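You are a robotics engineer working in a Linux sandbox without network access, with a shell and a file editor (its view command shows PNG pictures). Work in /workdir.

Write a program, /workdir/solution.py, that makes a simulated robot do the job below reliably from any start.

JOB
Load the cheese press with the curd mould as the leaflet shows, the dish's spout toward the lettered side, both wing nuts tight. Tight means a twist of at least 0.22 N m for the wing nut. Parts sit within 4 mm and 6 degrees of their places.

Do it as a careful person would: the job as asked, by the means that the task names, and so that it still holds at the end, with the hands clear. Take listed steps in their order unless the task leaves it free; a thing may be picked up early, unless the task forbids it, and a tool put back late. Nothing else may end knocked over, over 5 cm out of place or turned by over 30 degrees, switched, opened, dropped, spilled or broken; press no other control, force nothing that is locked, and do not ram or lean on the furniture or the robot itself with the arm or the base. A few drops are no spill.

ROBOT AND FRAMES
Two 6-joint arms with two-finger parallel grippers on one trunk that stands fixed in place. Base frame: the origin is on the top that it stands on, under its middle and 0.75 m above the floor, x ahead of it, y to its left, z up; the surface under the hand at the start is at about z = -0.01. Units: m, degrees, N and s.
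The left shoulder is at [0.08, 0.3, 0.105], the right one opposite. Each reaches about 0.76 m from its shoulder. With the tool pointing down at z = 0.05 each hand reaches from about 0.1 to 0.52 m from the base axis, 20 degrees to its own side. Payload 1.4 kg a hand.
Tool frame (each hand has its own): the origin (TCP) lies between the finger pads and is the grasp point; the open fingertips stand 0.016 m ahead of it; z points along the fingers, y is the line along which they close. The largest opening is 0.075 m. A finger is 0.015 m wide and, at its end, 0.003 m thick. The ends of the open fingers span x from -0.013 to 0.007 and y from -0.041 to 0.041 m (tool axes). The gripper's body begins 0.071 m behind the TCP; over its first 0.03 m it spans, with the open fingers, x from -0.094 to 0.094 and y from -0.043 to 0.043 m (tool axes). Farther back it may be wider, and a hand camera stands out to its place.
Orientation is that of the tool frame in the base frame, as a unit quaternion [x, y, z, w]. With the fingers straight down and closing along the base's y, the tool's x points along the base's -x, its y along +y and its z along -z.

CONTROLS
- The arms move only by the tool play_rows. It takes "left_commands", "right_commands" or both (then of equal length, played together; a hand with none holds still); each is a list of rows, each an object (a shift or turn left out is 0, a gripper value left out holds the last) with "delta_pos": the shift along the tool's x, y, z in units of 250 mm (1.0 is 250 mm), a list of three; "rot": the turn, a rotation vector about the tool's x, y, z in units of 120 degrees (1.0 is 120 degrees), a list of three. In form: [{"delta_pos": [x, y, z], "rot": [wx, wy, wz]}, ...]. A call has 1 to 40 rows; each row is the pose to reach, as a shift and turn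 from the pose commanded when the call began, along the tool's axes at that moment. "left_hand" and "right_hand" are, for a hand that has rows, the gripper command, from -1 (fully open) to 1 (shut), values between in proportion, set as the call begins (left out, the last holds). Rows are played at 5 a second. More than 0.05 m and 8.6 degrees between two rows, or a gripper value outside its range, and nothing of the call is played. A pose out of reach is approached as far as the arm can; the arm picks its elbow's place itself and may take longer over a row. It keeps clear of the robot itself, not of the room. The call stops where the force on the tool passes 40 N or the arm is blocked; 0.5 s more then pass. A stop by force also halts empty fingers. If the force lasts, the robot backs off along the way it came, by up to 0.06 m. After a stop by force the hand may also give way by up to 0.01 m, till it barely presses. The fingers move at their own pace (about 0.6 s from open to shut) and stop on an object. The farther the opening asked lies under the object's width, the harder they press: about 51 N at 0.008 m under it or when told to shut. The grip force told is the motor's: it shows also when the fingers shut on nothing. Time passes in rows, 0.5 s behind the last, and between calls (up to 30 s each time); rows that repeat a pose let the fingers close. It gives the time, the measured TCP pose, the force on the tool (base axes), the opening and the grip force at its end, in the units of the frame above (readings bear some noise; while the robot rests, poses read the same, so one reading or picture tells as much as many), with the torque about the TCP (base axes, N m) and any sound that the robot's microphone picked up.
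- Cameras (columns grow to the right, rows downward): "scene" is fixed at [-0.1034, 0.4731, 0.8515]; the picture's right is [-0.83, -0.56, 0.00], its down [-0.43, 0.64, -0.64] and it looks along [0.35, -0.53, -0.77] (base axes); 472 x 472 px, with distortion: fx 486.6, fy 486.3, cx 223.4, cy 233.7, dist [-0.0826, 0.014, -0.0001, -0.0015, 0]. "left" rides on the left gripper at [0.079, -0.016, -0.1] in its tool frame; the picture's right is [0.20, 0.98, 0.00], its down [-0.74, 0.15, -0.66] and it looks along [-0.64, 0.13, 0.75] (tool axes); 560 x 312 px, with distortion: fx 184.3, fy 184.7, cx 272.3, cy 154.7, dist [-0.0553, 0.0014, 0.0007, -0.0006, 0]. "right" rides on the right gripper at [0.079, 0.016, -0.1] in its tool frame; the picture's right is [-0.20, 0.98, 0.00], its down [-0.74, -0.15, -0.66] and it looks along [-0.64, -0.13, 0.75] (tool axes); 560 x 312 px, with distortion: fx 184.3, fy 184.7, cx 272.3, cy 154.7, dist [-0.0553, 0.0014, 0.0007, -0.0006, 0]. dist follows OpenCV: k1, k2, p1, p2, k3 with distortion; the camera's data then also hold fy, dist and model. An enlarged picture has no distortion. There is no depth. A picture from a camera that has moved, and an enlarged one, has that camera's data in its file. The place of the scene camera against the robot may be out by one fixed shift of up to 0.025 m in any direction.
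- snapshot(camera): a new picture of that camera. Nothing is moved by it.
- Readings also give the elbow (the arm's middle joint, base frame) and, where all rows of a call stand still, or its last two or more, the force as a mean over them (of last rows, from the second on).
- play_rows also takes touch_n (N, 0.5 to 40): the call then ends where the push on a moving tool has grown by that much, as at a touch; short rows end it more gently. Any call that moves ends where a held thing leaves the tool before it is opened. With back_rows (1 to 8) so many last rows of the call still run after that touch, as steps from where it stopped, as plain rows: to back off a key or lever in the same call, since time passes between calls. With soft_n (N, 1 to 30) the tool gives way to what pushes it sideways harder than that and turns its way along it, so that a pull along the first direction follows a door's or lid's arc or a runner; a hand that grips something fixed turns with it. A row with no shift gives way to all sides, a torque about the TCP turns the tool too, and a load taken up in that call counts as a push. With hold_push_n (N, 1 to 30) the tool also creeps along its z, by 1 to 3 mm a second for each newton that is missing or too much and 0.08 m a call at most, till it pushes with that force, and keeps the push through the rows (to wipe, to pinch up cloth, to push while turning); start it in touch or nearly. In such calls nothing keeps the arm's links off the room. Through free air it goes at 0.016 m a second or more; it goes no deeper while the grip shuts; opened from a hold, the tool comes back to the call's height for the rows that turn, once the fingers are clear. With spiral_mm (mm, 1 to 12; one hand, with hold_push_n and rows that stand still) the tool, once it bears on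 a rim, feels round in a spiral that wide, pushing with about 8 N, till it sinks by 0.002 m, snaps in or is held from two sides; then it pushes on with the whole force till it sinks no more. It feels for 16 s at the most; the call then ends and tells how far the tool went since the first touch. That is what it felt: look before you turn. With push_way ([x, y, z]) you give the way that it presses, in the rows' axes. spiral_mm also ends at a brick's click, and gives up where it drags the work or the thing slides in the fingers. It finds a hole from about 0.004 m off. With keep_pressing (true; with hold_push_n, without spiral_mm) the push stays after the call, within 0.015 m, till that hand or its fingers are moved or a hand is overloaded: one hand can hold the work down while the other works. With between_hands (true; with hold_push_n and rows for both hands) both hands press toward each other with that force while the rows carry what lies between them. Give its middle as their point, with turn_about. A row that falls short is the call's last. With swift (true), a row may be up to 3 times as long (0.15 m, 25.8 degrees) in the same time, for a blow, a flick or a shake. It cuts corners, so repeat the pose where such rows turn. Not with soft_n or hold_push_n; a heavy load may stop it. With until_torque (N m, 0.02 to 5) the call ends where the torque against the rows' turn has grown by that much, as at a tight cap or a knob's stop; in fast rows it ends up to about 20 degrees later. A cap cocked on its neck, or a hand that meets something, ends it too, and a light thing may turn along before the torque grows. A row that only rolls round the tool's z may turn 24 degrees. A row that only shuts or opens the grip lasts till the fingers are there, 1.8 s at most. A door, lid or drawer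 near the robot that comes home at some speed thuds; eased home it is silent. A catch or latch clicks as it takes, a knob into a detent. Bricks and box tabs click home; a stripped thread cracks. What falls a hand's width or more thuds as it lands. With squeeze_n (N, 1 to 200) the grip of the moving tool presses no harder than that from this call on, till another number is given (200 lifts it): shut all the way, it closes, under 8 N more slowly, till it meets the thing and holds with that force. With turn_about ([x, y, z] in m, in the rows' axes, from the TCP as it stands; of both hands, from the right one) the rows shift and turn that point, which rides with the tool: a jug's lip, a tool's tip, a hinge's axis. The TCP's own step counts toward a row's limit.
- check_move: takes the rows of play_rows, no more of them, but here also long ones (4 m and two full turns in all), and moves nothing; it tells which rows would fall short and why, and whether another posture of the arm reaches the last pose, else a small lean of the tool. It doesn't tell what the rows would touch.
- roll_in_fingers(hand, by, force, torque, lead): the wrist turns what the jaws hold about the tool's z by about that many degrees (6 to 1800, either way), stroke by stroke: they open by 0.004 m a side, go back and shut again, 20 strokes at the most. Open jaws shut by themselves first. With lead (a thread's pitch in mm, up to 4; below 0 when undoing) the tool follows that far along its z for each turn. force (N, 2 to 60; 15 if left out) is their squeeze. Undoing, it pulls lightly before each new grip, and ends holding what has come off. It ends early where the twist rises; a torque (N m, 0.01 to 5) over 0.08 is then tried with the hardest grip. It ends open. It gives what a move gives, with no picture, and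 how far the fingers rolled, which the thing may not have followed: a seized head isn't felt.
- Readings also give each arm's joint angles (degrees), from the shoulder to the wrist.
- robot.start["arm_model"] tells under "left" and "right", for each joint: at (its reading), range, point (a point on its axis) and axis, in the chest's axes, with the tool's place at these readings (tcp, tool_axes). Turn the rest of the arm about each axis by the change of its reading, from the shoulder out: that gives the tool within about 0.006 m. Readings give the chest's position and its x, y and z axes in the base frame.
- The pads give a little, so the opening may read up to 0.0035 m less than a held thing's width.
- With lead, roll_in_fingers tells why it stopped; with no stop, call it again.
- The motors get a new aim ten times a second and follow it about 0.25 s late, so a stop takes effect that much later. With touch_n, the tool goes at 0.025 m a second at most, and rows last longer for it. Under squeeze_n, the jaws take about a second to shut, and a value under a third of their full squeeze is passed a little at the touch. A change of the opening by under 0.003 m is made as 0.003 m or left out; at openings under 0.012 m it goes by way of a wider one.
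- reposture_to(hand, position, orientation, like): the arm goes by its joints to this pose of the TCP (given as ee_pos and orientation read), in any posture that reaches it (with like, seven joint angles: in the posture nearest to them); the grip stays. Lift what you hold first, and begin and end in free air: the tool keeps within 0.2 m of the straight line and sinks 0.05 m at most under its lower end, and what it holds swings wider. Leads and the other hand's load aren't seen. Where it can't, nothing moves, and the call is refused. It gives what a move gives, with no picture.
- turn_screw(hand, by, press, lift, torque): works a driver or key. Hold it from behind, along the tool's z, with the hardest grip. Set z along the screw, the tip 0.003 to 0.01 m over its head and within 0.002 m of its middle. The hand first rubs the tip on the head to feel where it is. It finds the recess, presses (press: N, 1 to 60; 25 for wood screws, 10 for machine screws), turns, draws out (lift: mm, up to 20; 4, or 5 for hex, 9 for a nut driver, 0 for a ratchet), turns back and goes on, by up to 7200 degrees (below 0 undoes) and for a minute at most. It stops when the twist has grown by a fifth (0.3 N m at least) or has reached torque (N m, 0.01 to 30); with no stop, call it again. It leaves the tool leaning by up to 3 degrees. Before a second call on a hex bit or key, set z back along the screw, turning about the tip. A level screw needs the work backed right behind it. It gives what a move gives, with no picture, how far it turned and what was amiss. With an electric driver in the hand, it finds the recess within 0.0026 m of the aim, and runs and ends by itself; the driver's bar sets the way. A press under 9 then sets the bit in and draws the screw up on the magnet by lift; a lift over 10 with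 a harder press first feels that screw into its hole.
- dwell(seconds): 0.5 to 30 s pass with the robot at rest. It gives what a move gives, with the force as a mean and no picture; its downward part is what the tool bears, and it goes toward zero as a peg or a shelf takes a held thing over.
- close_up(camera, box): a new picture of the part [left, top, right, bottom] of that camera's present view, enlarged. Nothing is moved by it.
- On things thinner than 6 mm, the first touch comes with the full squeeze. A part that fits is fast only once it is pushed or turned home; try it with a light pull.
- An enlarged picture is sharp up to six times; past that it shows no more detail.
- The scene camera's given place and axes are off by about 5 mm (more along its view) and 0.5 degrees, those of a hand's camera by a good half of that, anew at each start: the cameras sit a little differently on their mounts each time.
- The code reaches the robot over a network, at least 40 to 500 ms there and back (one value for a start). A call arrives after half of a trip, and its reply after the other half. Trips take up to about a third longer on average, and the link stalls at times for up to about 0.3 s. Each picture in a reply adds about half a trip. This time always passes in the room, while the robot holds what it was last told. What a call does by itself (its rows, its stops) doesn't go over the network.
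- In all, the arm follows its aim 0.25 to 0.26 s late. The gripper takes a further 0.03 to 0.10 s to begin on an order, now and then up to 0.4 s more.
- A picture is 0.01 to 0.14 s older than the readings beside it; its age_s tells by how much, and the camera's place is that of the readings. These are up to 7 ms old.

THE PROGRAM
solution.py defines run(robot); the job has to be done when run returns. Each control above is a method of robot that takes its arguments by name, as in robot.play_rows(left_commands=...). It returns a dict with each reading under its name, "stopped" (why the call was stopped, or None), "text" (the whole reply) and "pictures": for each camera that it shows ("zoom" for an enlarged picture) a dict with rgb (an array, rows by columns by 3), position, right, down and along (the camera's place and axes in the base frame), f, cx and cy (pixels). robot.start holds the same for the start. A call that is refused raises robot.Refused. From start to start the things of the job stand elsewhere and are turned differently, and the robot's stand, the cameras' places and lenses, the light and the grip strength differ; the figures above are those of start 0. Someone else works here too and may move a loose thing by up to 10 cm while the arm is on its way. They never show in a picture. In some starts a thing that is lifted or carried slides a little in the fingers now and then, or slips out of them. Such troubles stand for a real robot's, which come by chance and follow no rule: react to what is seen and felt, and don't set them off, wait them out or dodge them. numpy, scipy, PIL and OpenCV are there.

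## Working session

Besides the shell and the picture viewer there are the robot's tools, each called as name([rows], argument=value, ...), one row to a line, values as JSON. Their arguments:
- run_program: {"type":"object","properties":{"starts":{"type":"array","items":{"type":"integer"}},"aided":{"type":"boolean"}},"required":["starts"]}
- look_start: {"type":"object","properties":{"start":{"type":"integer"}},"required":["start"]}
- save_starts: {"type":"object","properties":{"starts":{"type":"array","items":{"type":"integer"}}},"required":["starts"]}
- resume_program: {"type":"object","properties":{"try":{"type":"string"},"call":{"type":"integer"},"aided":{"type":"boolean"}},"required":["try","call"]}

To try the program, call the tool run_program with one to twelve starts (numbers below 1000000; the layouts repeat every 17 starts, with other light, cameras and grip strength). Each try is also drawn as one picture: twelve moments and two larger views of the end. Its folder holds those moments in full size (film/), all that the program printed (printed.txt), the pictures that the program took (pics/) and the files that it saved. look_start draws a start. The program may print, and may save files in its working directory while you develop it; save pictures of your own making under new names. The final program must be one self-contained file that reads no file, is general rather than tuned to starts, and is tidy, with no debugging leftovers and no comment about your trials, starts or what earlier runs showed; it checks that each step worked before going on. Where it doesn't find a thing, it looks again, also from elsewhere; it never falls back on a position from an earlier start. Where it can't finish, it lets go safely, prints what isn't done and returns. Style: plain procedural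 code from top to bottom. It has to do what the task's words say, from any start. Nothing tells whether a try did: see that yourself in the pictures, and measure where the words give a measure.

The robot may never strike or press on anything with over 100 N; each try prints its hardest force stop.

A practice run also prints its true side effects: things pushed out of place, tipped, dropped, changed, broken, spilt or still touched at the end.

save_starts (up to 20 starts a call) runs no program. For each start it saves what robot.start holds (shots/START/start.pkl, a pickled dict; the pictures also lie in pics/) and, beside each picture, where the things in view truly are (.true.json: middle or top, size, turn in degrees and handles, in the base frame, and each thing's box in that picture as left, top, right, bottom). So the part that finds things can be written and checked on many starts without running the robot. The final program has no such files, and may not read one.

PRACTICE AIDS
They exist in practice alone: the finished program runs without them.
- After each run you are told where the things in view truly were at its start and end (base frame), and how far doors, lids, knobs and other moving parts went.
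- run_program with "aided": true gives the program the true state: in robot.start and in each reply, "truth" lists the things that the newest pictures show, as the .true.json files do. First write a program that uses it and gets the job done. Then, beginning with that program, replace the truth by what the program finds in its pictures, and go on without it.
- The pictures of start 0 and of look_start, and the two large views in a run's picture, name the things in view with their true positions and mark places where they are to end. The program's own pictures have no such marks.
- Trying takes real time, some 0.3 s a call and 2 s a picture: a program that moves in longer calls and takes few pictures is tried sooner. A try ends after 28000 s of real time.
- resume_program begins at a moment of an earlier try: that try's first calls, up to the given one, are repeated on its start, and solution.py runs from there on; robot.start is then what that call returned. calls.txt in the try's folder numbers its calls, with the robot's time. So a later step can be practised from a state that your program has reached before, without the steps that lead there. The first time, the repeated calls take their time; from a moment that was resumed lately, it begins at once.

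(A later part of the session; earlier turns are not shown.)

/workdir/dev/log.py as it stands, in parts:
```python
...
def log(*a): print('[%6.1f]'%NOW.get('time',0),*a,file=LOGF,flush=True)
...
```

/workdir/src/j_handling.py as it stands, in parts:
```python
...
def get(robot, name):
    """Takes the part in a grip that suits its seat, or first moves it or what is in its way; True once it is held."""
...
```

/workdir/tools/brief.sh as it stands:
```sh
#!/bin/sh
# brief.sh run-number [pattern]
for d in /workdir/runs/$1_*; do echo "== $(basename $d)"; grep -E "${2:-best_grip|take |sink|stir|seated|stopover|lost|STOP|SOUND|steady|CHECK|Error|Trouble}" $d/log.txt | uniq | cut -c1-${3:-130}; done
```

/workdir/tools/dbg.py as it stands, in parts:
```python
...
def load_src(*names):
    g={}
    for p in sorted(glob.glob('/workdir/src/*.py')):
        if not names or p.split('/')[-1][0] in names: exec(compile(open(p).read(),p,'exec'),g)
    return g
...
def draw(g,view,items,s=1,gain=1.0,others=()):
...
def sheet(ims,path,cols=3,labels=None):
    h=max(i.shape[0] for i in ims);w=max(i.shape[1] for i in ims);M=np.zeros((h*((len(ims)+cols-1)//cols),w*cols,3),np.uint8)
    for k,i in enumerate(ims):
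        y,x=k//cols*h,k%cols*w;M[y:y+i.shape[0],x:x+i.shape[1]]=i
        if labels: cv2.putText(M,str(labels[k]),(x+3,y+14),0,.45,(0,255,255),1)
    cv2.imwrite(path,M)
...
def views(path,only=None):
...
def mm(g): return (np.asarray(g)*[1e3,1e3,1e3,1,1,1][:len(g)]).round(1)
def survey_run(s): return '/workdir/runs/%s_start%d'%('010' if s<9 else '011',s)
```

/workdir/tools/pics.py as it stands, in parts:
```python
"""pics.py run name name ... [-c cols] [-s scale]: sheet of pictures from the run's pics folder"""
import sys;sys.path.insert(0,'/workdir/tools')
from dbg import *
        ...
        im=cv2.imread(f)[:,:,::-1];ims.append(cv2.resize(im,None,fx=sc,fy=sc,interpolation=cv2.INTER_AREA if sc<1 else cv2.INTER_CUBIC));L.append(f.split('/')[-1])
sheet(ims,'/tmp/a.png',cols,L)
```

run_program(starts=[69,56,67,1,3,4,7,8,13,15], aided=true)

```text
start 69: the program ran to its end; ended at 704 s after 345 calls; force stops 0; side effects: none; picture: runs/045_start69/film.png
truly, at the start (base frame, m): whey dish middle [0.192, 0.458, 0.009], turned 132.0 degrees; curd mould middle [0.208, 0.275, 0.039], turned 108.0 degrees; follower plate middle [0.412, 0.059, 0.013], turned 13.0 degrees; pressure block middle [0.138, -0.126, 0.024], turned -136.0 degrees; press bar middle [0.431, -0.197, 0.008], turned 6.0 degrees; wing nut middle [0.443, 0.232, 0.011], turned -82.0 degrees; wing nut middle [0.606, -0.011, 0.011], turned -149.0 degrees; cheese press leaflet middle [0.653, 0.266, 0.132], turned -97.0 degrees
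truly, at the end (base frame, m): whey dish middle [0.185, 0.463, 0.009], turned 127.0 degrees; curd mould middle [0.143, 0.054, 0.039], turned -140.0 degrees; follower plate middle [0.425, 0.065, 0.013], turned 7.0 degrees; press bar middle [0.424, -0.198, 0.008], turned 6.0 degrees; wing nut middle [0.443, 0.229, 0.011], turned -79.0 degrees; wing nut middle [0.606, -0.011, 0.011], turned -149.0 degrees

start 56: the program ran to its end; ended at 767 s after 342 calls; force stops 0; side effects: none; picture: runs/045_start56/film.png
truly, at the start (base frame, m): whey dish middle [0.176, 0.524, 0.005], turned 10.0 degrees; curd mould middle [0.41, 0.303, 0.035], turned 160.0 degrees; follower plate middle [0.041, 0.109, 0.009], turned 34.0 degrees; pressure block middle [0.203, 0.071, 0.02], turned -91.0 degrees; press bar middle [0.337, -0.072, 0.004], turned 55.0 degrees; wing nut middle [0.145, 0.236, 0.006], turned -63.0 degrees; wing nut middle [0.348, 0.134, 0.006], turned 21.0 degrees; cheese press leaflet middle [0.611, 0.364, 0.127], turned -90.0 degrees
truly, at the end (base frame, m): whey dish middle [0.175, 0.523, 0.005], turned 10.0 degrees; curd mould middle [0.402, 0.434, 0.049], turned -74.0 degrees; follower plate middle [0.041, 0.109, 0.009], turned 34.0 degrees; pressure block middle [0.203, 0.071, 0.02], turned -91.0 degrees; press bar middle [0.338, -0.072, 0.004], turned 55.0 degrees; wing nut middle [0.145, 0.236, 0.006], turned -63.0 degrees; wing nut middle [0.348, 0.134, 0.006], turned 21.0 degrees; tine block middle [0.243, -0.906, 0.01], turned -97.0 degrees

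start 67: the program ran to its end; ended at 898 s after 309 calls; force stops 0; side effects: none; picture: runs/045_start67/film.png
truly, at the start (base frame, m): whey dish middle [0.235, 0.25, 0.007], turned 158.0 degrees; curd mould middle [0.464, 0.056, 0.037], turned 36.0 degrees; follower plate middle [0.442, -0.161, 0.011], turned 12.0 degrees; pressure block middle [0.135, 0.031, 0.022], turned 27.0 degrees; press bar middle [0.249, -0.243, 0.006], turned 167.0 degrees; wing nut middle [0.211, -0.008, 0.009], turned -73.0 degrees; cheese press leaflet middle [0.662, 0.053, 0.13], turned -87.0 degrees
truly, at the end (base frame, m): whey dish middle [0.24, 0.251, 0.007], turned 158.0 degrees; curd mould middle [0.464, 0.053, 0.037], turned 33.0 degrees; follower plate middle [0.444, -0.16, 0.011], turned -3.0 degrees; pressure block middle [0.128, 0.032, 0.022], turned 29.0 degrees; press bar middle [0.251, -0.241, 0.006], turned 166.0 degrees; wing nut middle [0.261, -0.151, 0.009], turned 7.0 degrees; wing nut middle [0.212, -0.01, 0.009], turned -72.0 degrees

start 1: the program ran to its end; ended at 385 s after 130 calls; force stops 0; side effects: none; picture: runs/045_start1/film.png
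truly, at the start (base frame, m): whey dish middle [0.192, 0.458, 0.009], turned 132.0 degrees; curd mould middle [0.208, 0.275, 0.039], turned 108.0 degrees; follower plate middle [0.412, 0.059, 0.013], turned 13.0 degrees; pressure block middle [0.138, -0.126, 0.024], turned -136.0 degrees; press bar middle [0.431, -0.197, 0.008], turned 6.0 degrees; wing nut middle [0.443, 0.232, 0.011], turned -82.0 degrees; wing nut middle [0.606, -0.011, 0.011], turned -149.0 degrees; cheese press leaflet middle [0.653, 0.266, 0.132], turned -97.0 degrees
truly, at the end (base frame, m): whey dish middle [0.226, 0.142, 0.028], turned -22.0 degrees; curd mould middle [0.212, 0.271, 0.039], turned 119.0 degrees; follower plate middle [0.412, 0.059, 0.013], turned 13.0 degrees; pressure block middle [0.138, -0.126, 0.024], turned -136.0 degrees; press bar middle [0.432, -0.198, 0.008], turned 8.0 degrees; wing nut middle [0.443, 0.232, 0.011], turned -82.0 degrees; wing nut middle [0.606, -0.011, 0.011], turned -149.0 degrees

start 3: the program ran to its end; ended at 328 s after 109 calls; force stops 0; side effects: none; picture: runs/045_start3/film.png
truly, at the start (base frame, m): whey dish middle [0.345, 0.063, 0.008], turned -79.0 degrees; curd mould middle [0.397, -0.259, 0.038], turned -1.0 degrees; follower plate middle [0.423, -0.554, 0.012], turned -107.0 degrees; pressure block middle [0.381, -0.451, 0.023], turned 60.0 degrees; press bar middle [0.029, -0.546, 0.007], turned -89.0 degrees; wing nut middle [0.367, -0.7, 0.01], turned 50.0 degrees; wing nut middle [0.182, -0.682, 0.01], turned 103.0 degrees
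truly, at the end (base frame, m): whey dish middle [0.345, 0.063, 0.008], turned -79.0 degrees; curd mould middle [0.384, -0.187, 0.052], turned 168.0 degrees; follower plate middle [0.424, -0.552, 0.012], turned -98.0 degrees; pressure block middle [0.381, -0.451, 0.023], turned 60.0 degrees; press bar middle [0.029, -0.546, 0.007], turned -89.0 degrees; wing nut middle [0.367, -0.7, 0.01], turned 50.0 degrees; wing nut middle [0.182, -0.682, 0.01], turned 103.0 degrees

start 4: the program ran to its end; ended at 1149 s after 523 calls; force stops 2, the hardest at 43 N; side effects: none; picture: runs/045_start4/film.png
truly, at the start (base frame, m): whey dish middle [0.278, 0.055, 0.007], turned -131.0 degrees; curd mould middle [0.167, -0.159, 0.037], turned -108.0 degrees; follower plate middle [0.471, -0.394, 0.011], turned 101.0 degrees; pressure block middle [0.163, -0.571, 0.022], turned 123.0 degrees; press bar middle [0.224, -0.468, 0.006], turned -5.0 degrees; wing nut middle [0.429, -0.191, 0.009], turned 112.0 degrees; wing nut middle [0.434, -0.576, 0.009], turned 146.0 degrees
truly, at the end (base frame, m): whey dish middle [0.29, 0.026, 0.007], turned -130.0 degrees; curd mould middle [0.159, -0.064, 0.037], turned -44.0 degrees; follower plate middle [0.479, -0.421, 0.011], turned 12.0 degrees; pressure block middle [0.163, -0.571, 0.022], turned 123.0 degrees; press bar middle [0.226, -0.266, 0.006], turned 96.0 degrees; wing nut middle [0.429, -0.191, 0.009], turned 112.0 degrees; wing nut middle [0.434, -0.576, 0.009], turned 146.0 degrees

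start 7: the program ran to its end; ended at 1138 s after 446 calls; force stops 0; side effects: none; picture: runs/045_start7/film.png
truly, at the start (base frame, m): whey dish middle [0.169, 0.162, 0.003], turned 117.0 degrees; curd mould middle [0.147, -0.024, 0.033], turned -171.0 degrees; follower plate middle [0.427, -0.233, 0.007], turned 83.0 degrees; pressure block middle [0.141, -0.406, 0.018], turned 8.0 degrees; press bar middle [0.517, -0.414, 0.002], turned 166.0 degrees; wing nut middle [0.106, -0.16, 0.005], turned -55.0 degrees; wing nut middle [0.174, -0.18, 0.005], turned -103.0 degrees; cheese press leaflet middle [0.629, -0.056, 0.126], turned -85.0 degrees
truly, at the end (base frame, m): whey dish middle [0.172, 0.159, 0.003], turned 118.0 degrees; curd mould middle [0.163, 0.023, 0.033], turned 136.0 degrees; follower plate middle [0.428, -0.237, 0.007], turned -15.0 degrees; pressure block middle [0.141, -0.406, 0.018], turned 8.0 degrees; press bar middle [0.517, -0.405, 0.002], turned 165.0 degrees; wing nut middle [0.094, -0.159, 0.005], turned -46.0 degrees; wing nut middle [0.177, -0.197, 0.005], turned -153.0 degrees

start 8: the program ran to its end; ended at 364 s after 193 calls; force stops 0; side effects: none; picture: runs/045_start8/film.png
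truly, at the start (base frame, m): whey dish middle [0.238, 0.382, 0.007], turned 161.0 degrees; curd mould middle [0.437, 0.265, 0.037], turned -158.0 degrees; follower plate middle [0.23, -0.205, 0.011], turned -38.0 degrees; pressure block middle [0.217, -0.102, 0.022], turned -134.0 degrees; press bar middle [0.425, -0.319, 0.006], turned 77.0 degrees; wing nut middle [0.19, -0.002, 0.008], turned -180.0 degrees; wing nut middle [0.303, -0.308, 0.008], turned -160.0 degrees; cheese press leaflet middle [0.661, 0.024, 0.129], turned -96.0 degrees
truly, at the end (base frame, m): whey dish middle [0.238, 0.382, 0.007], turned 161.0 degrees; curd mould middle [0.437, 0.265, 0.037], turned -158.0 degrees; follower plate middle [0.23, -0.205, 0.011], turned -38.0 degrees; press bar middle [0.425, -0.319, 0.006], turned 77.0 degrees; wing nut middle [0.303, -0.308, 0.008], turned -160.0 degrees

start 13: the simulator could not run this start; take another

start 15: the program ran to its end; ended at 767 s after 298 calls; force stops 0; side effects: none; picture: runs/045_start15/film.png
truly, at the start (base frame, m): whey dish middle [0.283, 0.343, 0.004], turned -28.0 degrees; curd mould middle [0.448, 0.205, 0.034], turned -88.0 degrees; follower plate middle [0.473, -0.035, 0.008], turned -94.0 degrees; pressure block middle [0.174, -0.14, 0.019], turned -104.0 degrees; press bar middle [0.479, -0.296, 0.003], turned 93.0 degrees; wing nut middle [0.46, 0.102, 0.005], turned -112.0 degrees; wing nut middle [0.269, -0.125, 0.005], turned 44.0 degrees; cheese press leaflet middle [0.692, 0.096, 0.127], turned -90.0 degrees
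truly, at the end (base frame, m): whey dish middle [0.287, 0.342, 0.004], turned -27.0 degrees; curd mould middle [0.45, 0.206, 0.034], turned -92.0 degrees; follower plate middle [0.485, -0.034, 0.008], turned -30.0 degrees; pressure block middle [0.174, -0.14, 0.019], turned -104.0 degrees; press bar middle [0.425, -0.02, 0.003], turned -92.0 degrees; wing nut middle [0.46, 0.102, 0.006], turned -112.0 degrees; wing nut middle [0.269, -0.125, 0.005], turned 44.0 degrees
```

```bash
cd /workdir && tools/brief.sh 045 "NO SCENE|find_press (left|right)|TROUBLE|STOP|DROP |TIPPED|RECOVERED|Error|take .* False" 110 | tr -s ' '
```

```text
== 045_start1
[ 115.3] DROP mould [(24, [0.209, 0.165, 0.052], 82.0)]
[ 164.6] RECOVERED mould
[ 200.8] NO DROP bar
[ 293.7] DROP dish [(24, [0.229, 0.141, 0.029], -23.0)]
[ 332.4] TROUBLE there is no clear way for the left arm
[ 332.4] TROUBLE not fetched
[ 332.4] TROUBLE there is no clear way for the left arm
== 045_start13
[ 0.0] NO SCENE PRESS
[ 34.2] find_press left False []
[ 38.6] find_press left False []
[ 42.9] find_press left True [('press', '[310.3 37.3 0. ] y1.6 t0.0'), ('leaflet', '[563. 106.5 0. ] y2
[ 163.6] DROP mould [(29, [0.2, 0.124, 0.048], -120.0)]
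[ 231.7] RECOVERED mould
[ 291.6] DROP follower [(25, [0.412, 0.146, 0.021], 89.0)]
[ 343.7] RECOVERED follower
[ 397.1] DROP dish [(0, [0.407, 0.121, 0.031], -117.0)]
[ 414.4] take dish False
[ 452.5] RECOVERED dish
[ 504.5] DROP mould [(0, [0.163, 0.07, 0.033], -59.0)]
[ 547.5] RECOVERED mould
[ 613.1] DROP bar [(90, [0.415, -0.051, 0.012], 88.0)]
[ 698.2] take bar False
[ 798.1] take bar False
[ 964.5] TROUBLE out of reach
[1046.5] take bar False
[1144.0] take bar False
[1242.0] take bar False
== 045_start15
[ 122.5] DROP follower [(25, [0.43, -0.037, 0.022], -43.0)]
[ 166.9] RECOVERED follower
[ 252.1] DROP mould [(29, [0.433, 0.166, 0.049], -97.0)]
[ 267.2] take mould False
[ 327.1] RECOVERED mould
[ 375.0] DROP dish [(18, [0.206, -0.019, 0.017], -66.0)]
[ 432.7] RECOVERED dish
[ 510.2] DROP bar [(0, [0.425, -0.02, 0.003], -92.0)]
[ 540.7] TROUBLE the right arm was held up
[ 567.9] TROUBLE the right arm was held up
[ 590.0] TROUBLE the right arm was held up
[ 628.2] TROUBLE the right arm was held up
[ 682.2] TROUBLE the right arm was held up
[ 715.8] TROUBLE the right arm was held up
[ 750.2] TROUBLE the right arm was held up
[ 750.2] TROUBLE not fetched
 hand=fetch(robot,name);set_down(robot,hand,home);log('RECOVERED',name)
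== 045_start3
[ 126.5] DROP follower [(0, [0.388, -0.349, 0.012], -8.0)]
[ 179.3] RECOVERED follower
[ 266.3] DROP mould [(67, [0.384, -0.187, 0.052], 168.0)]
[ 296.1] TROUBLE the mould has fallen over, with no room to stand it up
 hand=fetch(robot,name);set_down(robot,hand,home);log('RECOVERED',name)
 if 'mould-lying' in THINGS: tip_up(robot);snapshot(robot,'scene');log('TIPPED',tt('mould'));continue
== 045_start4
[ 0.0] NO SCENE PRESS
[ 34.4] find_press left False []
[ 40.0] find_press left True [('press', '[ 315.9 -246.9 0. ] y4.6 t0.0'), ('leaflet', '[ 543.7 -107.5 0
[ 448.8] DROP mould [(30, [0.217, -0.225, 0.052], -127.0)]
[ 505.8] RECOVERED mould
[ 533.8] note STOP stopped in row 40 (right hand): the arm was blocked (forearm on something outside); the co
[ 535.6] TROUBLE the right arm was stopped
[ 647.0] DROP follower [(25, [0.44, -0.317, 0.025], -40.0)]
[ 694.6] RECOVERED follower
[ 769.9] DROP dish [(18, [0.198, -0.172, 0.021], -105.0)]
[ 828.8] RECOVERED dish
[ 889.5] DROP bar [(0, [0.226, -0.266, 0.006], 96.0)]
[ 924.4] TROUBLE the right arm was held up
[ 969.7] TROUBLE the right arm was held up
[ 998.9] TROUBLE the right arm was held up
[1033.4] TROUBLE the right arm was held up
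[1064.4] TROUBLE the right arm was held up
[1094.7] note STOP stopped in row 7 (right hand): the force on the tool passed its limit at 43 N (the readin
[1097.9] take bar False
[1137.2] note STOP stopped in row 3 (right hand): the force on the tool passed its limit at 41 N (the readi
[1140.2] TROUBLE the right arm was held up
[1140.2] TROUBLE not fetched
 hand=fetch(robot,name);set_down(robot,hand,home);log('RECOVERED',name)
== 045_start56
[ 0.0] NO SCENE PRESS
[ 29.2] find_press left False []
[ 34.6] find_press left False []
[ 40.0] find_press left False []
[ 45.4] find_press left False []
[ 69.7] find_press right False []
[ 75.1] find_press right False []
[ 80.6] find_press right True [('press', '[274.1 309.7 0. ] y-6.5 t0.0'), ('leaflet', '[506. 364.3 0. ] 
[ 214.8] DROP dish [(18, [0.174, 0.392, 0.019], -42.0)]
[ 256.7] take dish False
[ 624.7] RECOVERED dish
[ 678.0] NO DROP bar
[ 765.8] DROP mould [(63, [0.402, 0.434, 0.049], -74.0)]
[ 765.8] TROUBLE the mould has rolled out of reach
 hand=fetch(robot,name);set_down(robot,hand,home);log('RECOVERED',name)
 if 'mould-lying' in THINGS: tip_up(robot);snapshot(robot,'scene');log('TIPPED',tt('mould'));continue
== 045_start67
[ 56.6] take mould False
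[ 139.0] DROP mould [(89, [0.469, 0.056, 0.04], 90.0)]
[ 202.7] TIPPED [(34, [0.406, 0.035, 0.053], 60.0)]
[ 282.7] RECOVERED mould
[ 367.7] DROP bar [(0, [0.175, -0.024, 0.006], -99.0)]
[ 419.1] RECOVERED bar
[ 490.6] DROP dish [(19, [0.188, 0.129, 0.023], -86.0)]
[ 562.1] RECOVERED dish
[ 623.2] DROP follower [(25, [0.412, -0.068, 0.025], 7.0)]
[ 673.1] RECOVERED follower
[ 754.7] DROP mould [(89, [0.443, 0.117, 0.04], -4.0)]
[ 818.1] TIPPED [(0, [0.432, 0.037, 0.037], 37.0)]
[ 881.0] RECOVERED mould
== 045_start69
[ 0.0] NO SCENE PRESS
[ 31.1] find_press left False []
[ 36.0] find_press left False []
[ 40.7] find_press left False []
[ 45.4] find_press left False []
[ 69.3] find_press right False []
[ 74.0] find_press right True [('press', '[346.6 246.4 0. ] y-6.5 t0.0'), ('leaflet', '[568.8 256.5 0. ] 
[ 238.4] take bar False
[ 262.8] NO DROP bar
[ 311.9] note STOP stopped in row 3 (left hand): the held thing left the tool; the commanded pose is now the 
[ 313.6] TROUBLE the dish has slipped out
[ 345.4] NO DROP mould
[ 396.4] DROP mould [(21, [0.205, 0.194, 0.051], 51.0)]
[ 474.9] TROUBLE the left arm was held up
[ 570.1] DROP follower [(19, [0.451, 0.286, 0.024], 7.0)]
[ 691.1] RECOVERED follower
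== 045_start7
[ 117.2] DROP dish [(16, [0.162, -0.156, 0.015], -113.0)]
[ 640.1] note STOP stopped in row 9 (right hand): the held thing left the tool; the commanded pose is now th
[ 641.9] TROUBLE the dish has slipped out
[ 721.0] RECOVERED dish
[ 770.6] DROP mould [(30, [0.201, -0.075, 0.048], -152.0)]
[ 811.7] RECOVERED mould
[ 885.1] DROP follower [(27, [0.412, -0.152, 0.022], -112.0)]
[ 926.8] RECOVERED follower
[1011.0] DROP bar [(14, [0.403, -0.086, 0.029], -159.0)]
[1078.2] RECOVERED bar
[1112.5] note STOP stopped in row 35 (right hand): the arm was blocked (forearm on something outside); the co
[1114.3] TROUBLE the right arm was stopped
[1118.2] note STOP stopped in row 4 (right hand): the arm was blocked; the commanded pose is now the measured
[1120.0] TROUBLE the right arm was stopped
== 045_start8
[ 0.0] NO SCENE PRESS
[ 32.0] find_press left False []
[ 38.6] find_press left False []
[ 45.2] find_press left True [('press', '[301.9 78.6 0. ] y0.6 t0.0'), ('leaflet', '[563.6 39.8 0. ] y-
[ 174.5] TIPPED [(0, [0.437, 0.265, 0.037], -158.0)]
[ 251.0] TIPPED [(0, [0.437, 0.265, 0.037], -158.0)]
[ 291.1] TIPPED [(0, [0.437, 0.265, 0.037], -158.0)]
[ 357.8] TROUBLE the mould has fallen over, with no room to stand it up
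 if 'mould-lying' in THINGS: tip_up(robot);snapshot(robot,'scene');log('TIPPED',tt('mould'));continue
```

```bash
cd /workdir && sl(){ awk -F'[][]' -v a=$2 -v b=$3 '$2>a && $2<b' runs/$1/log.txt | tr -s ' ' | cut -c1-130; }; sl 045_start8 40 130 | grep -i "mould" | head -12; echo; sl 045_start67 0 58 | grep -i "mould" | head; echo;  sl 045_start15 510 542 | head -40; echo; sl 045_start1 320 333
```

```text
[ 45.2] fit_part #14 mould share 0.36 step [ 3.8 2.3 3. 0.4 -0. 0. ]
[ 45.2] fit_part #14 mould-lying share 0.21 step [ 35. 34.3 3.5 0.2 -0.1 151.8]
[ 45.2] recognise scene mould []
[ 45.2] fit_part #15 mould share 0.10 step [-5.9 1.8 -0.4 0. -0. 0. ]
[ 45.2] fit_part #15 mould-lying share 0.46 step [ -6.1 -2.7 -0.4 -0. -0. -107.6]
[ 45.2] recognise scene mould [('mould-lying', '[347.7 765.8 0. ] y-107.6 t0.0')]

[ 24.1] fit_part #4 mould share 0.28 step [-0.3 2.1 2.8 0.3 -0.2 -0. ]
[ 24.1] fit_part #4 mould-lying share 0.21 step [ 13.9 17.8 0.3 0.2 -0.1 -43.6]
[ 24.1] recognise scene mould []
[ 24.1] fit_part #5 mould share 0.79 step [ 4.6 1.9 -8.2 -0.2 0.2 -0. ]
[ 24.1] fit_part #5 mould-lying share 0.42 step [-0.3 -3.7 -1.8 -0.1 0.1 50.8]
[ 24.1] recognise scene mould [('mould', '[467.7 44.5 0. ] y-0.0 t0.0')]
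[ 24.1] best_grip mould 1.4 left b10 o20
[ 56.6] fit_part #13 mould share 0.04 step [ 8.1 9.4 3.8 0.3 -0.6 0.6]
[ 56.6] observe mould False [161.9 19. 0. ] y-1.6 t0.0
[ 56.6] fit_part #14 mould share 0.14 step [-7.3 16.2 -0.6 0.1 -0. 0. ]

[ 510.2] DROP bar [(0, [0.425, -0.02, 0.003], -92.0)]
[ 510.2] CHECKPOINT bar0 call 196
[ 510.2] fit_part #67 bar share 0.83 step [ 0.8 0.6 -1.8 0.1 0. 0.4]
[ 510.2] fit_part #67 bar share 0.83 step [-0.4 -0.6 -3.4 -0.3 -9.5 0.3]
[ 510.2] fit_part #67 bar share 0.81 step [ -2.6 -2.7 -3.8 -1. -20.8 0.2]
[ 510.2] fit_part #67 bar share 0.39 step [-6.7 -5. -0.1 2. 0.6 0.2]
[ 510.2] recognise scene bar [('bar', '[414.1 -11.3 0. ] y-2.6 t0.0')]
[ 510.2] best_grip bar 17.3 right b0 o60
[ 515.5] jaws right 0.060 -> 0.0602 0N call 200
[ 531.4] travel right q[ 41. 45. 43. 83. 91. -50.] miss [-3.3 2.2 3.4 0.2 0.1 0.6]
[ 531.4] fit_part #68 bar share 0.84 step [-2.3 1.4 3.8 0. -0.7 0.3]
[ 531.4] observe bar True [ 99.8 -87.6 0. ] y-1.6 t0.1
[ 531.4] settle right off 2.0 [ 0.3 0.7 -0.4 5.2 -4.9 0.2]
[ 531.4] fit_part #69 bar share 0.84 step [ 0. 0.2 -0.1 0. -0.3 0. ]
[ 531.4] observe bar True [ 99.5 -87.6 -0. ] y-1.5 t0.0
[ 534.6] glide right True miss [ 0.2 1.6 1. 0.1 -0.6 0.1] F[-0. 0. 2.]
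[ 534.6] settle right off 1.7 [ 0.2 1.6 1. 0.1 -0.6 0.1]
[ 534.6] fit_part #70 bar share 0.82 step [ 0.2 0.1 -1.2 0.4 0.3 -0.1]
[ 534.6] observe bar True [ 99.6 -87.6 -0.1] y-1.8 t0.1
[ 536.2] glide right True miss [-0. -0.8 4.2 -0.1 -0.1 -0.1] F[3. 4. 8.]
[ 536.2] settle right off 2.7 [-0. -0.8 4.2 -0.1 -0.1 -0.1]
[ 538.2] glide right True miss [-0.6 -0.9 23.7 0.9 -1.1 -0.1] F[ 4. 4. 14.]
[ 539.7] glide right True miss [-0.9 -0.7 23.7 1. -1.4 -0.1] F[-1. -1. 14.]
[ 540.7] glide right True miss [ 0. -0.7 1.6 0.2 -0.1 -0.1] F[-5. -2. 1.]
[ 540.7] TROUBLE the right arm was held up
[ 540.7] best_grip bar 19.3 right b-10 o60

[ 320.8] settle left off 2.7 [ 0.4 2.5 -0.4 0.5 -0.3 0.2]
[ 320.8] fit_part #41 dish share 0.61 step [ 0.6 0.7 0.4 -0.7 0. 1.5]
[ 320.8] observe dish True [ -84.3 -103.4 23.2] y-106.0 t23.4
[ 323.5] glide left True miss [-1.2 -1.3 -0.9 -0.2 0.3 0.2] F[-0. 0. 2.]
[ 323.5] settle left off 1.9 [-1.2 -1.3 -0.9 -0.2 0.3 0.2]
[ 323.5] fit_part #42 dish share 0.72 step [-1.2 0.6 -0.3 0.6 0.1 -1.1]
[ 323.5] observe dish True [ -84.8 -103.4 23.2] y-106.9 t23.4
[ 325.6] glide left True miss [-0.3 -1.4 -0.1 -0.3 0.1 -0.3] F[1. 1. 2.]
[ 325.6] settle left off 1.5 [-0.3 -1.4 -0.1 -0.3 0.1 -0.3]
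[ 327.5] glide left True miss [-0.4 -0.2 -0.1 -0.4 -0. 0.1] F[0. 0. 2.]
[ 327.5] settle left off 0.4 [-0.4 -0.2 -0.1 -0.4 -0. 0.1]
[ 327.5] fit_part #43 dish share 0.65 step [-0.6 -1.7 0.2 -0. -0.1 -0.3]
[ 327.5] observe dish True [ -85.2 -104.2 23.3] y-107.1 t23.4
[ 329.8] jaws left 0.000 -> 0.0027 60N call 124
[ 332.4] glide left True miss [-0.4 1.2 -1. 0.1 0.1 0.5] F[-0. -0. -4.]
[ 332.4] fit_part #44 dish share 0.61 step [ 0.1 -0.5 -1.7 -39.4 3. 92.1]
[ 332.4] check_hold True part [ -84.5 -101.9 61.1] y-6.4 t23.0
[ 332.4] take dish True
[ 332.4] TROUBLE there is no clear way for the left arm
[ 332.4] stopover dish 3.6 [150. 540. 0.] y-45.0 t0.0
[ 332.4] TROUBLE there is no clear way for the left arm
[ 332.4] stopover dish 3.6 [150. 540. 0.] y-45.0 t0.0
[ 332.4] TROUBLE there is no clear way for the left arm
[ 332.4] stopover dish 3.6 [150. 540. 0.] y-45.0 t0.0
[ 332.4] TROUBLE there is no clear way for the left arm
[ 332.4] stopover dish 3.6 [150. 540. 0.] y-45.0 t0.0
[ 332.4] TROUBLE there is no clear way for the left arm
[ 332.4] stopover dish 3.6 [150. 540. 0.] y-45.0 t0.0
[ 332.4] TROUBLE there is no clear way for the left arm
[ 332.4] stopover dish 3.6 [150. 540. 0.] y-45.0 t0.0
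[ 332.4] TROUBLE there is no clear way for the left arm
[ 332.4] stopover dish 3.6 [150. 540. 0.] y-45.0 t0.0
[ 332.4] TROUBLE there is no clear way for the left arm
[ 332.4] TROUBLE not fetched
[ 332.4] Traceback (most recent call last):
[ 332.4] stopover dish 3.6 [150. 540. 0.] y-45.0 t0.0
[ 332.4] TROUBLE there is no clear way for the left arm
```

```bash
cd /workdir && cat > tools/multi.py <<'E'
"""multi.py run:n run:n ... [-c cols] [-s scale]: kept views of several runs with their fits"""
import sys;sys.path.insert(0,'/workdir/tools')
from dbg import *
a=sys.argv[1:];opt=lambda k,d:(float(a.pop(a.index(k)+1)),a.remove(k))[0] if k in a else d
cols=int(opt('-c',3));sc=opt('-s',.8);raw=opt('-raw',0);g=load_src();ims=[];L=[]
for x in a:
    r,n=x.split(':');n=int(n);d=views('/workdir/runs/'+r.replace('_','_start'),{n})[n];v=d['view'];fits=d.get('fits') or []
    best=sorted(fits,key=lambda f:-f[4])[:1]
    im=draw(g,v,[] if raw else [(g['kind_of'](f[0]),v['T']@g['inv'](f[5])@f[3]) for f in best])
    ims.append(cv2.resize(im,None,fx=sc,fy=sc,interpolation=cv2.INTER_AREA));L.append('%s %s'%(x,' '.join('%s %.2f'%(f[0],f[4]) for f in best)))
sheet(ims,'/tmp/a.png',cols,L)
E
cat > tools/sl.sh <<'E'
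#!/bin/sh
awk -F'[][]' -v a=$2 -v b=$3 '$2>a && $2<b' /workdir/runs/$(echo $1 | sed 's/_/_start/')/log.txt | tr -s ' ' | cut -c1-${4:-130}
E
chmod +x tools/sl.sh; python3 tools/multi.py 045_8:14 045_8:15 045_67:13 045_67:14 045_15:70 045_1:44; tools/sl.sh 045_67 56 100 | grep -E "recognise|observe" | head -5
```

```text
[ 56.6] observe mould False [161.9 19. 0. ] y-1.6 t0.0
[ 56.6] observe mould False [161.9 19. 0. ] y-1.6 t0.0
[ 56.6] recognise scene mould [('mould', '[502.9 -12.1 0. ] y-0.0 t0.0')]
[ 76.0] observe mould True [195.9 -39.4 -0. ] y-1.6 t0.0
[ 76.0] observe mould True [195.9 -39.4 0. ] y-1.6 t0.0
```

View /tmp/a.png

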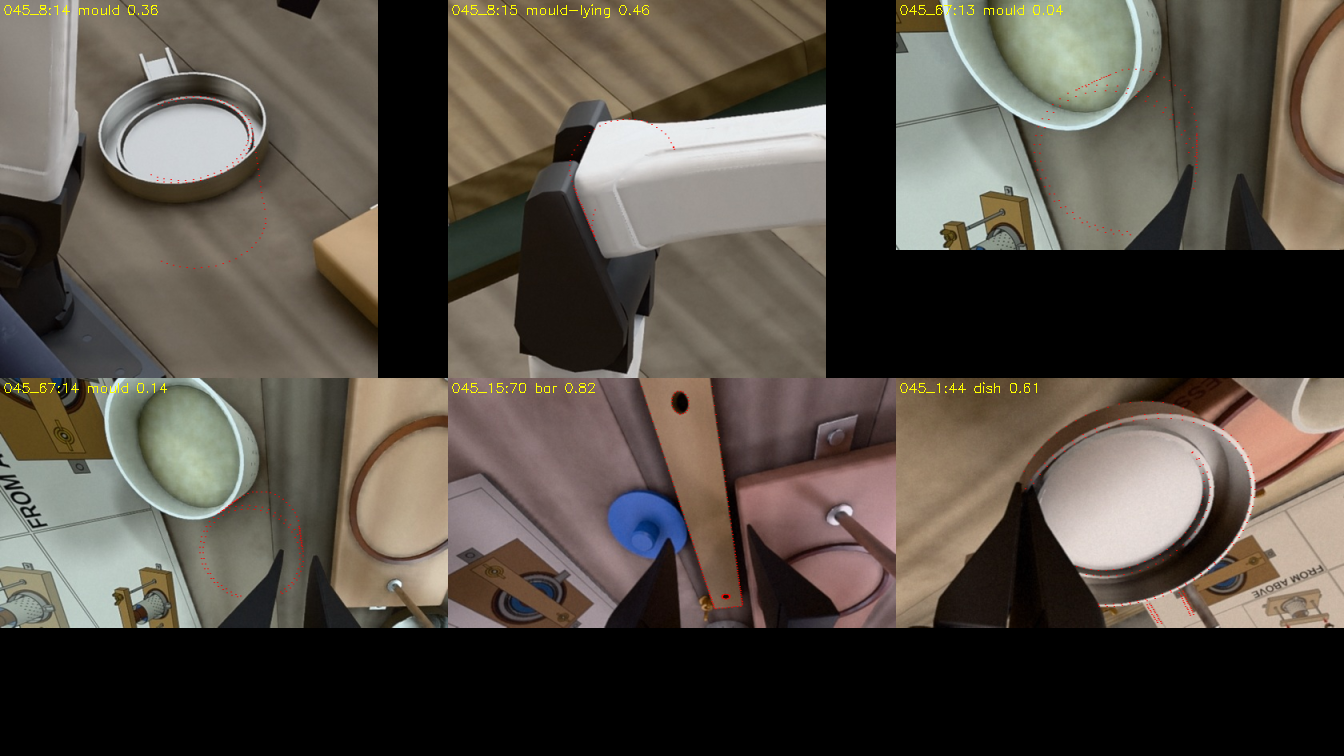

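```bash
cd /workdir && tools/sl.sh 045_3 266 297 | grep -E "recognise.*\(|share 0.[4-9]" | tail -5; tools/sl.sh 045_56 765 766 | grep -E "recognise.*\(|share 0.[4-9]|speckle" | tail -8; echo; tools/sl.sh 045_56 214 630 | grep -E "recognise.*\(|dish share 0.[4-9]|observe" | head -20; echo; tools/sl.sh 045_7 117 630 | grep -E "recognise.*\(|dish share 0.(3[3-9]|[4-9])" | head -12;  tools/sl.sh 045_69 396 476 | tail -12
```

```text
[ 296.1] fit_part #44 mould-lying share 0.43 step [-11.9 -38.4 0.6 -0. -0.1 121.2]
[ 296.1] fit_part #45 mould-lying share 0.44 step [ 8.1 25.8 2.4 -0. 0. 121. ]
[ 296.1] fit_part #45 mould-lying share 0.42 step [ 0.7 22.2 0.3 -4.7 1.9 54.3]
[ 296.1] fit_part #48 mould-lying share 0.47 step [-21.2 16.2 -8.8 1.5 0.1 55.7]
[ 296.1] recognise right mould [('mould-lying', '[ 400. -174.3 0. ] y55.7 t0.0')]
[ 765.8] speckle 0.031
[ 765.8] fit_part #207 mould-lying share 0.54 step [ -0.7 35.4 1.3 -13.9 -3.8 -82.7]
[ 765.8] speckle 0.651
[ 765.8] speckle 0.009
[ 765.8] fit_part #207 mould-lying share 0.47 step [-7.6 9.7 0.1 -1.9 -0.2 55.6]
[ 765.8] speckle 0.131
[ 765.8] speckle 0.157
[ 765.8] recognise scene mould [('mould-lying', '[409.1 418.3 15.4] y55.3 t22.8')]

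[ 214.8] fit_part #78 dish share 0.54 step [ -1. -6.6 0.6 44.5 -3.4 -121.7]
[ 237.2] fit_part #86 dish share 0.60 step [ -7.4 -1.5 -3.7 43.7 -3.6 -120.4]
[ 237.2] fit_part #86 dish share 0.59 step [ -7.3 -1.5 -16. 59. 2.3 -114.2]
[ 237.2] fit_part #87 dish share 0.43 step [ 2.3 7. 3.4 0.5 4. -15.3]
[ 237.2] recognise left dish [('dish', '[420.6 448.8 28. ] y-15.1 t25.8')]
[ 256.7] observe dish False [129.9 154.8 28. ] y-8.6 t25.8
[ 256.7] observe dish False [129.9 154.8 28. ] y-8.6 t25.8
[ 573.7] fit_part #187 dish share 0.46 step [ -26.5 14.7 10.6 30.7 0.1 -128.5]
[ 573.7] fit_part #187 dish share 0.56 step [ -28.2 17.4 -0.5 44.8 -2.1 -121.7]
[ 573.7] fit_part #187 dish share 0.56 step [ -28.1 17.4 -12.8 60.3 3.6 -115.6]
[ 573.7] recognise left dish [('dish', '[180.9 406.8 18. ] y-129.6 t18.0')]
[ 598.7] fit_part #188 dish share 0.63 step [ 2.8 -3.4 0.1 -1. -0.4 -1. ]
[ 598.7] observe dish True [-103.5 86.1 17.9] y-123.7 t18.0
[ 598.7] fit_part #189 dish share 0.60 step [-0. -0.1 0.3 -0. 0.1 -0.1]
[ 598.7] observe dish True [-103.5 86.1 18. ] y-123.8 t18.0
[ 602.5] fit_part #190 dish share 0.59 step [ 0.1 0.2 0.2 -0.6 -0.2 1.3]
[ 602.5] observe dish True [-103.4 86.2 18.1] y-122.8 t18.1
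[ 606.2] fit_part #191 dish share 0.61 step [-0.5 0.4 -0.5 0.5 -0.1 -0.3]
[ 606.2] observe dish True [-103.7 86.4 17.9] y-123.1 t18.1
[ 610.6] fit_part #192 dish share 0.62 step [ 0.1 1.5 -0.3 -0.5 -0.6 -0.2]

[ 117.2] fit_part #21 dish share 0.49 step [-11.8 -27.3 5.5 -27.2 19.6 155.6]
[ 117.2] fit_part #21 dish share 0.49 step [-12.5 -24.6 -3.4 -43.5 21.5 153. ]
[ 141.2] fit_part #29 dish share 0.55 step [ -8. -38.4 8.1 -28.3 21.2 155.5]
[ 141.2] fit_part #29 dish share 0.56 step [ -7.9 -38.4 -3.1 -45.5 23.5 152.9]
[ 158.1] fit_part #32 dish share 0.38 step [-11.3 0.1 2.1 -20.9 20.1 152.5]
[ 158.1] fit_part #36 dish share 0.54 step [ -9.8 1.9 8.3 -22.6 24.3 156.6]
[ 158.1] fit_part #36 dish share 0.55 step [ -9.6 1.8 -3.2 -41.9 28. 154.5]
[ 158.1] fit_part #36 dish share 0.52 step [ -8.8 2. -15.4 -71.1 24.5 146. ]
[ 182.7] fit_part #44 dish share 0.64 step [ 3.3 -6.6 6.1 -26.4 21.5 156.1]
[ 253.6] fit_part #60 dish share 0.40 step [ -9.4 4.9 11.6 0.6 1.9 156.5]
[ 253.6] fit_part #60 dish share 0.52 step [ -9.3 1.7 3.7 -22.3 25.2 157.1]
[ 253.6] fit_part #60 dish share 0.52 step [ -8.1 2.3 -2.9 -46.4 23. 153.5]
[ 465.1] jaws left 0.000 -> 0.0053 60N call 259
[ 467.5] glide left True miss [-2.9 2.4 -4. 1.2 1.3 0. ] F[ 0. 2. -6.]
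[ 467.5] fit_part #155 mould share 0.68 step [-1.3 0.7 0.7 0.8 1. 0.1]
[ 467.5] check_hold True part [-146.2 -33.2 50.4] y5.5 t15.7
[ 467.5] take mould True
[ 470.9] travel left q[ 17. -13. 111. 74. 94. 40.] miss [-1. -0.4 -2.1 0.3 0.2 0.6]
[ 470.9] fit_part #156 mould share 0.76 step [-0. -0.1 0.1 -0. 0. -0. ]
[ 470.9] check_hold True part [-126. 15.6 68.2] y-12.5 t0.3
[ 473.2] glide left True miss [-3.5 -0.9 20.7 -0.5 -1. -0.5] F[-4. -1. 20.]
[ 474.9] glide left True miss [-0.1 0.6 -0.4 0.1 0. 0.3] F[-4. 1. -6.]
[ 474.9] TROUBLE the left arm was held up
[ 474.9] stopover mould 0.4 [150. 60. 0.] y10.0 t0.0
```

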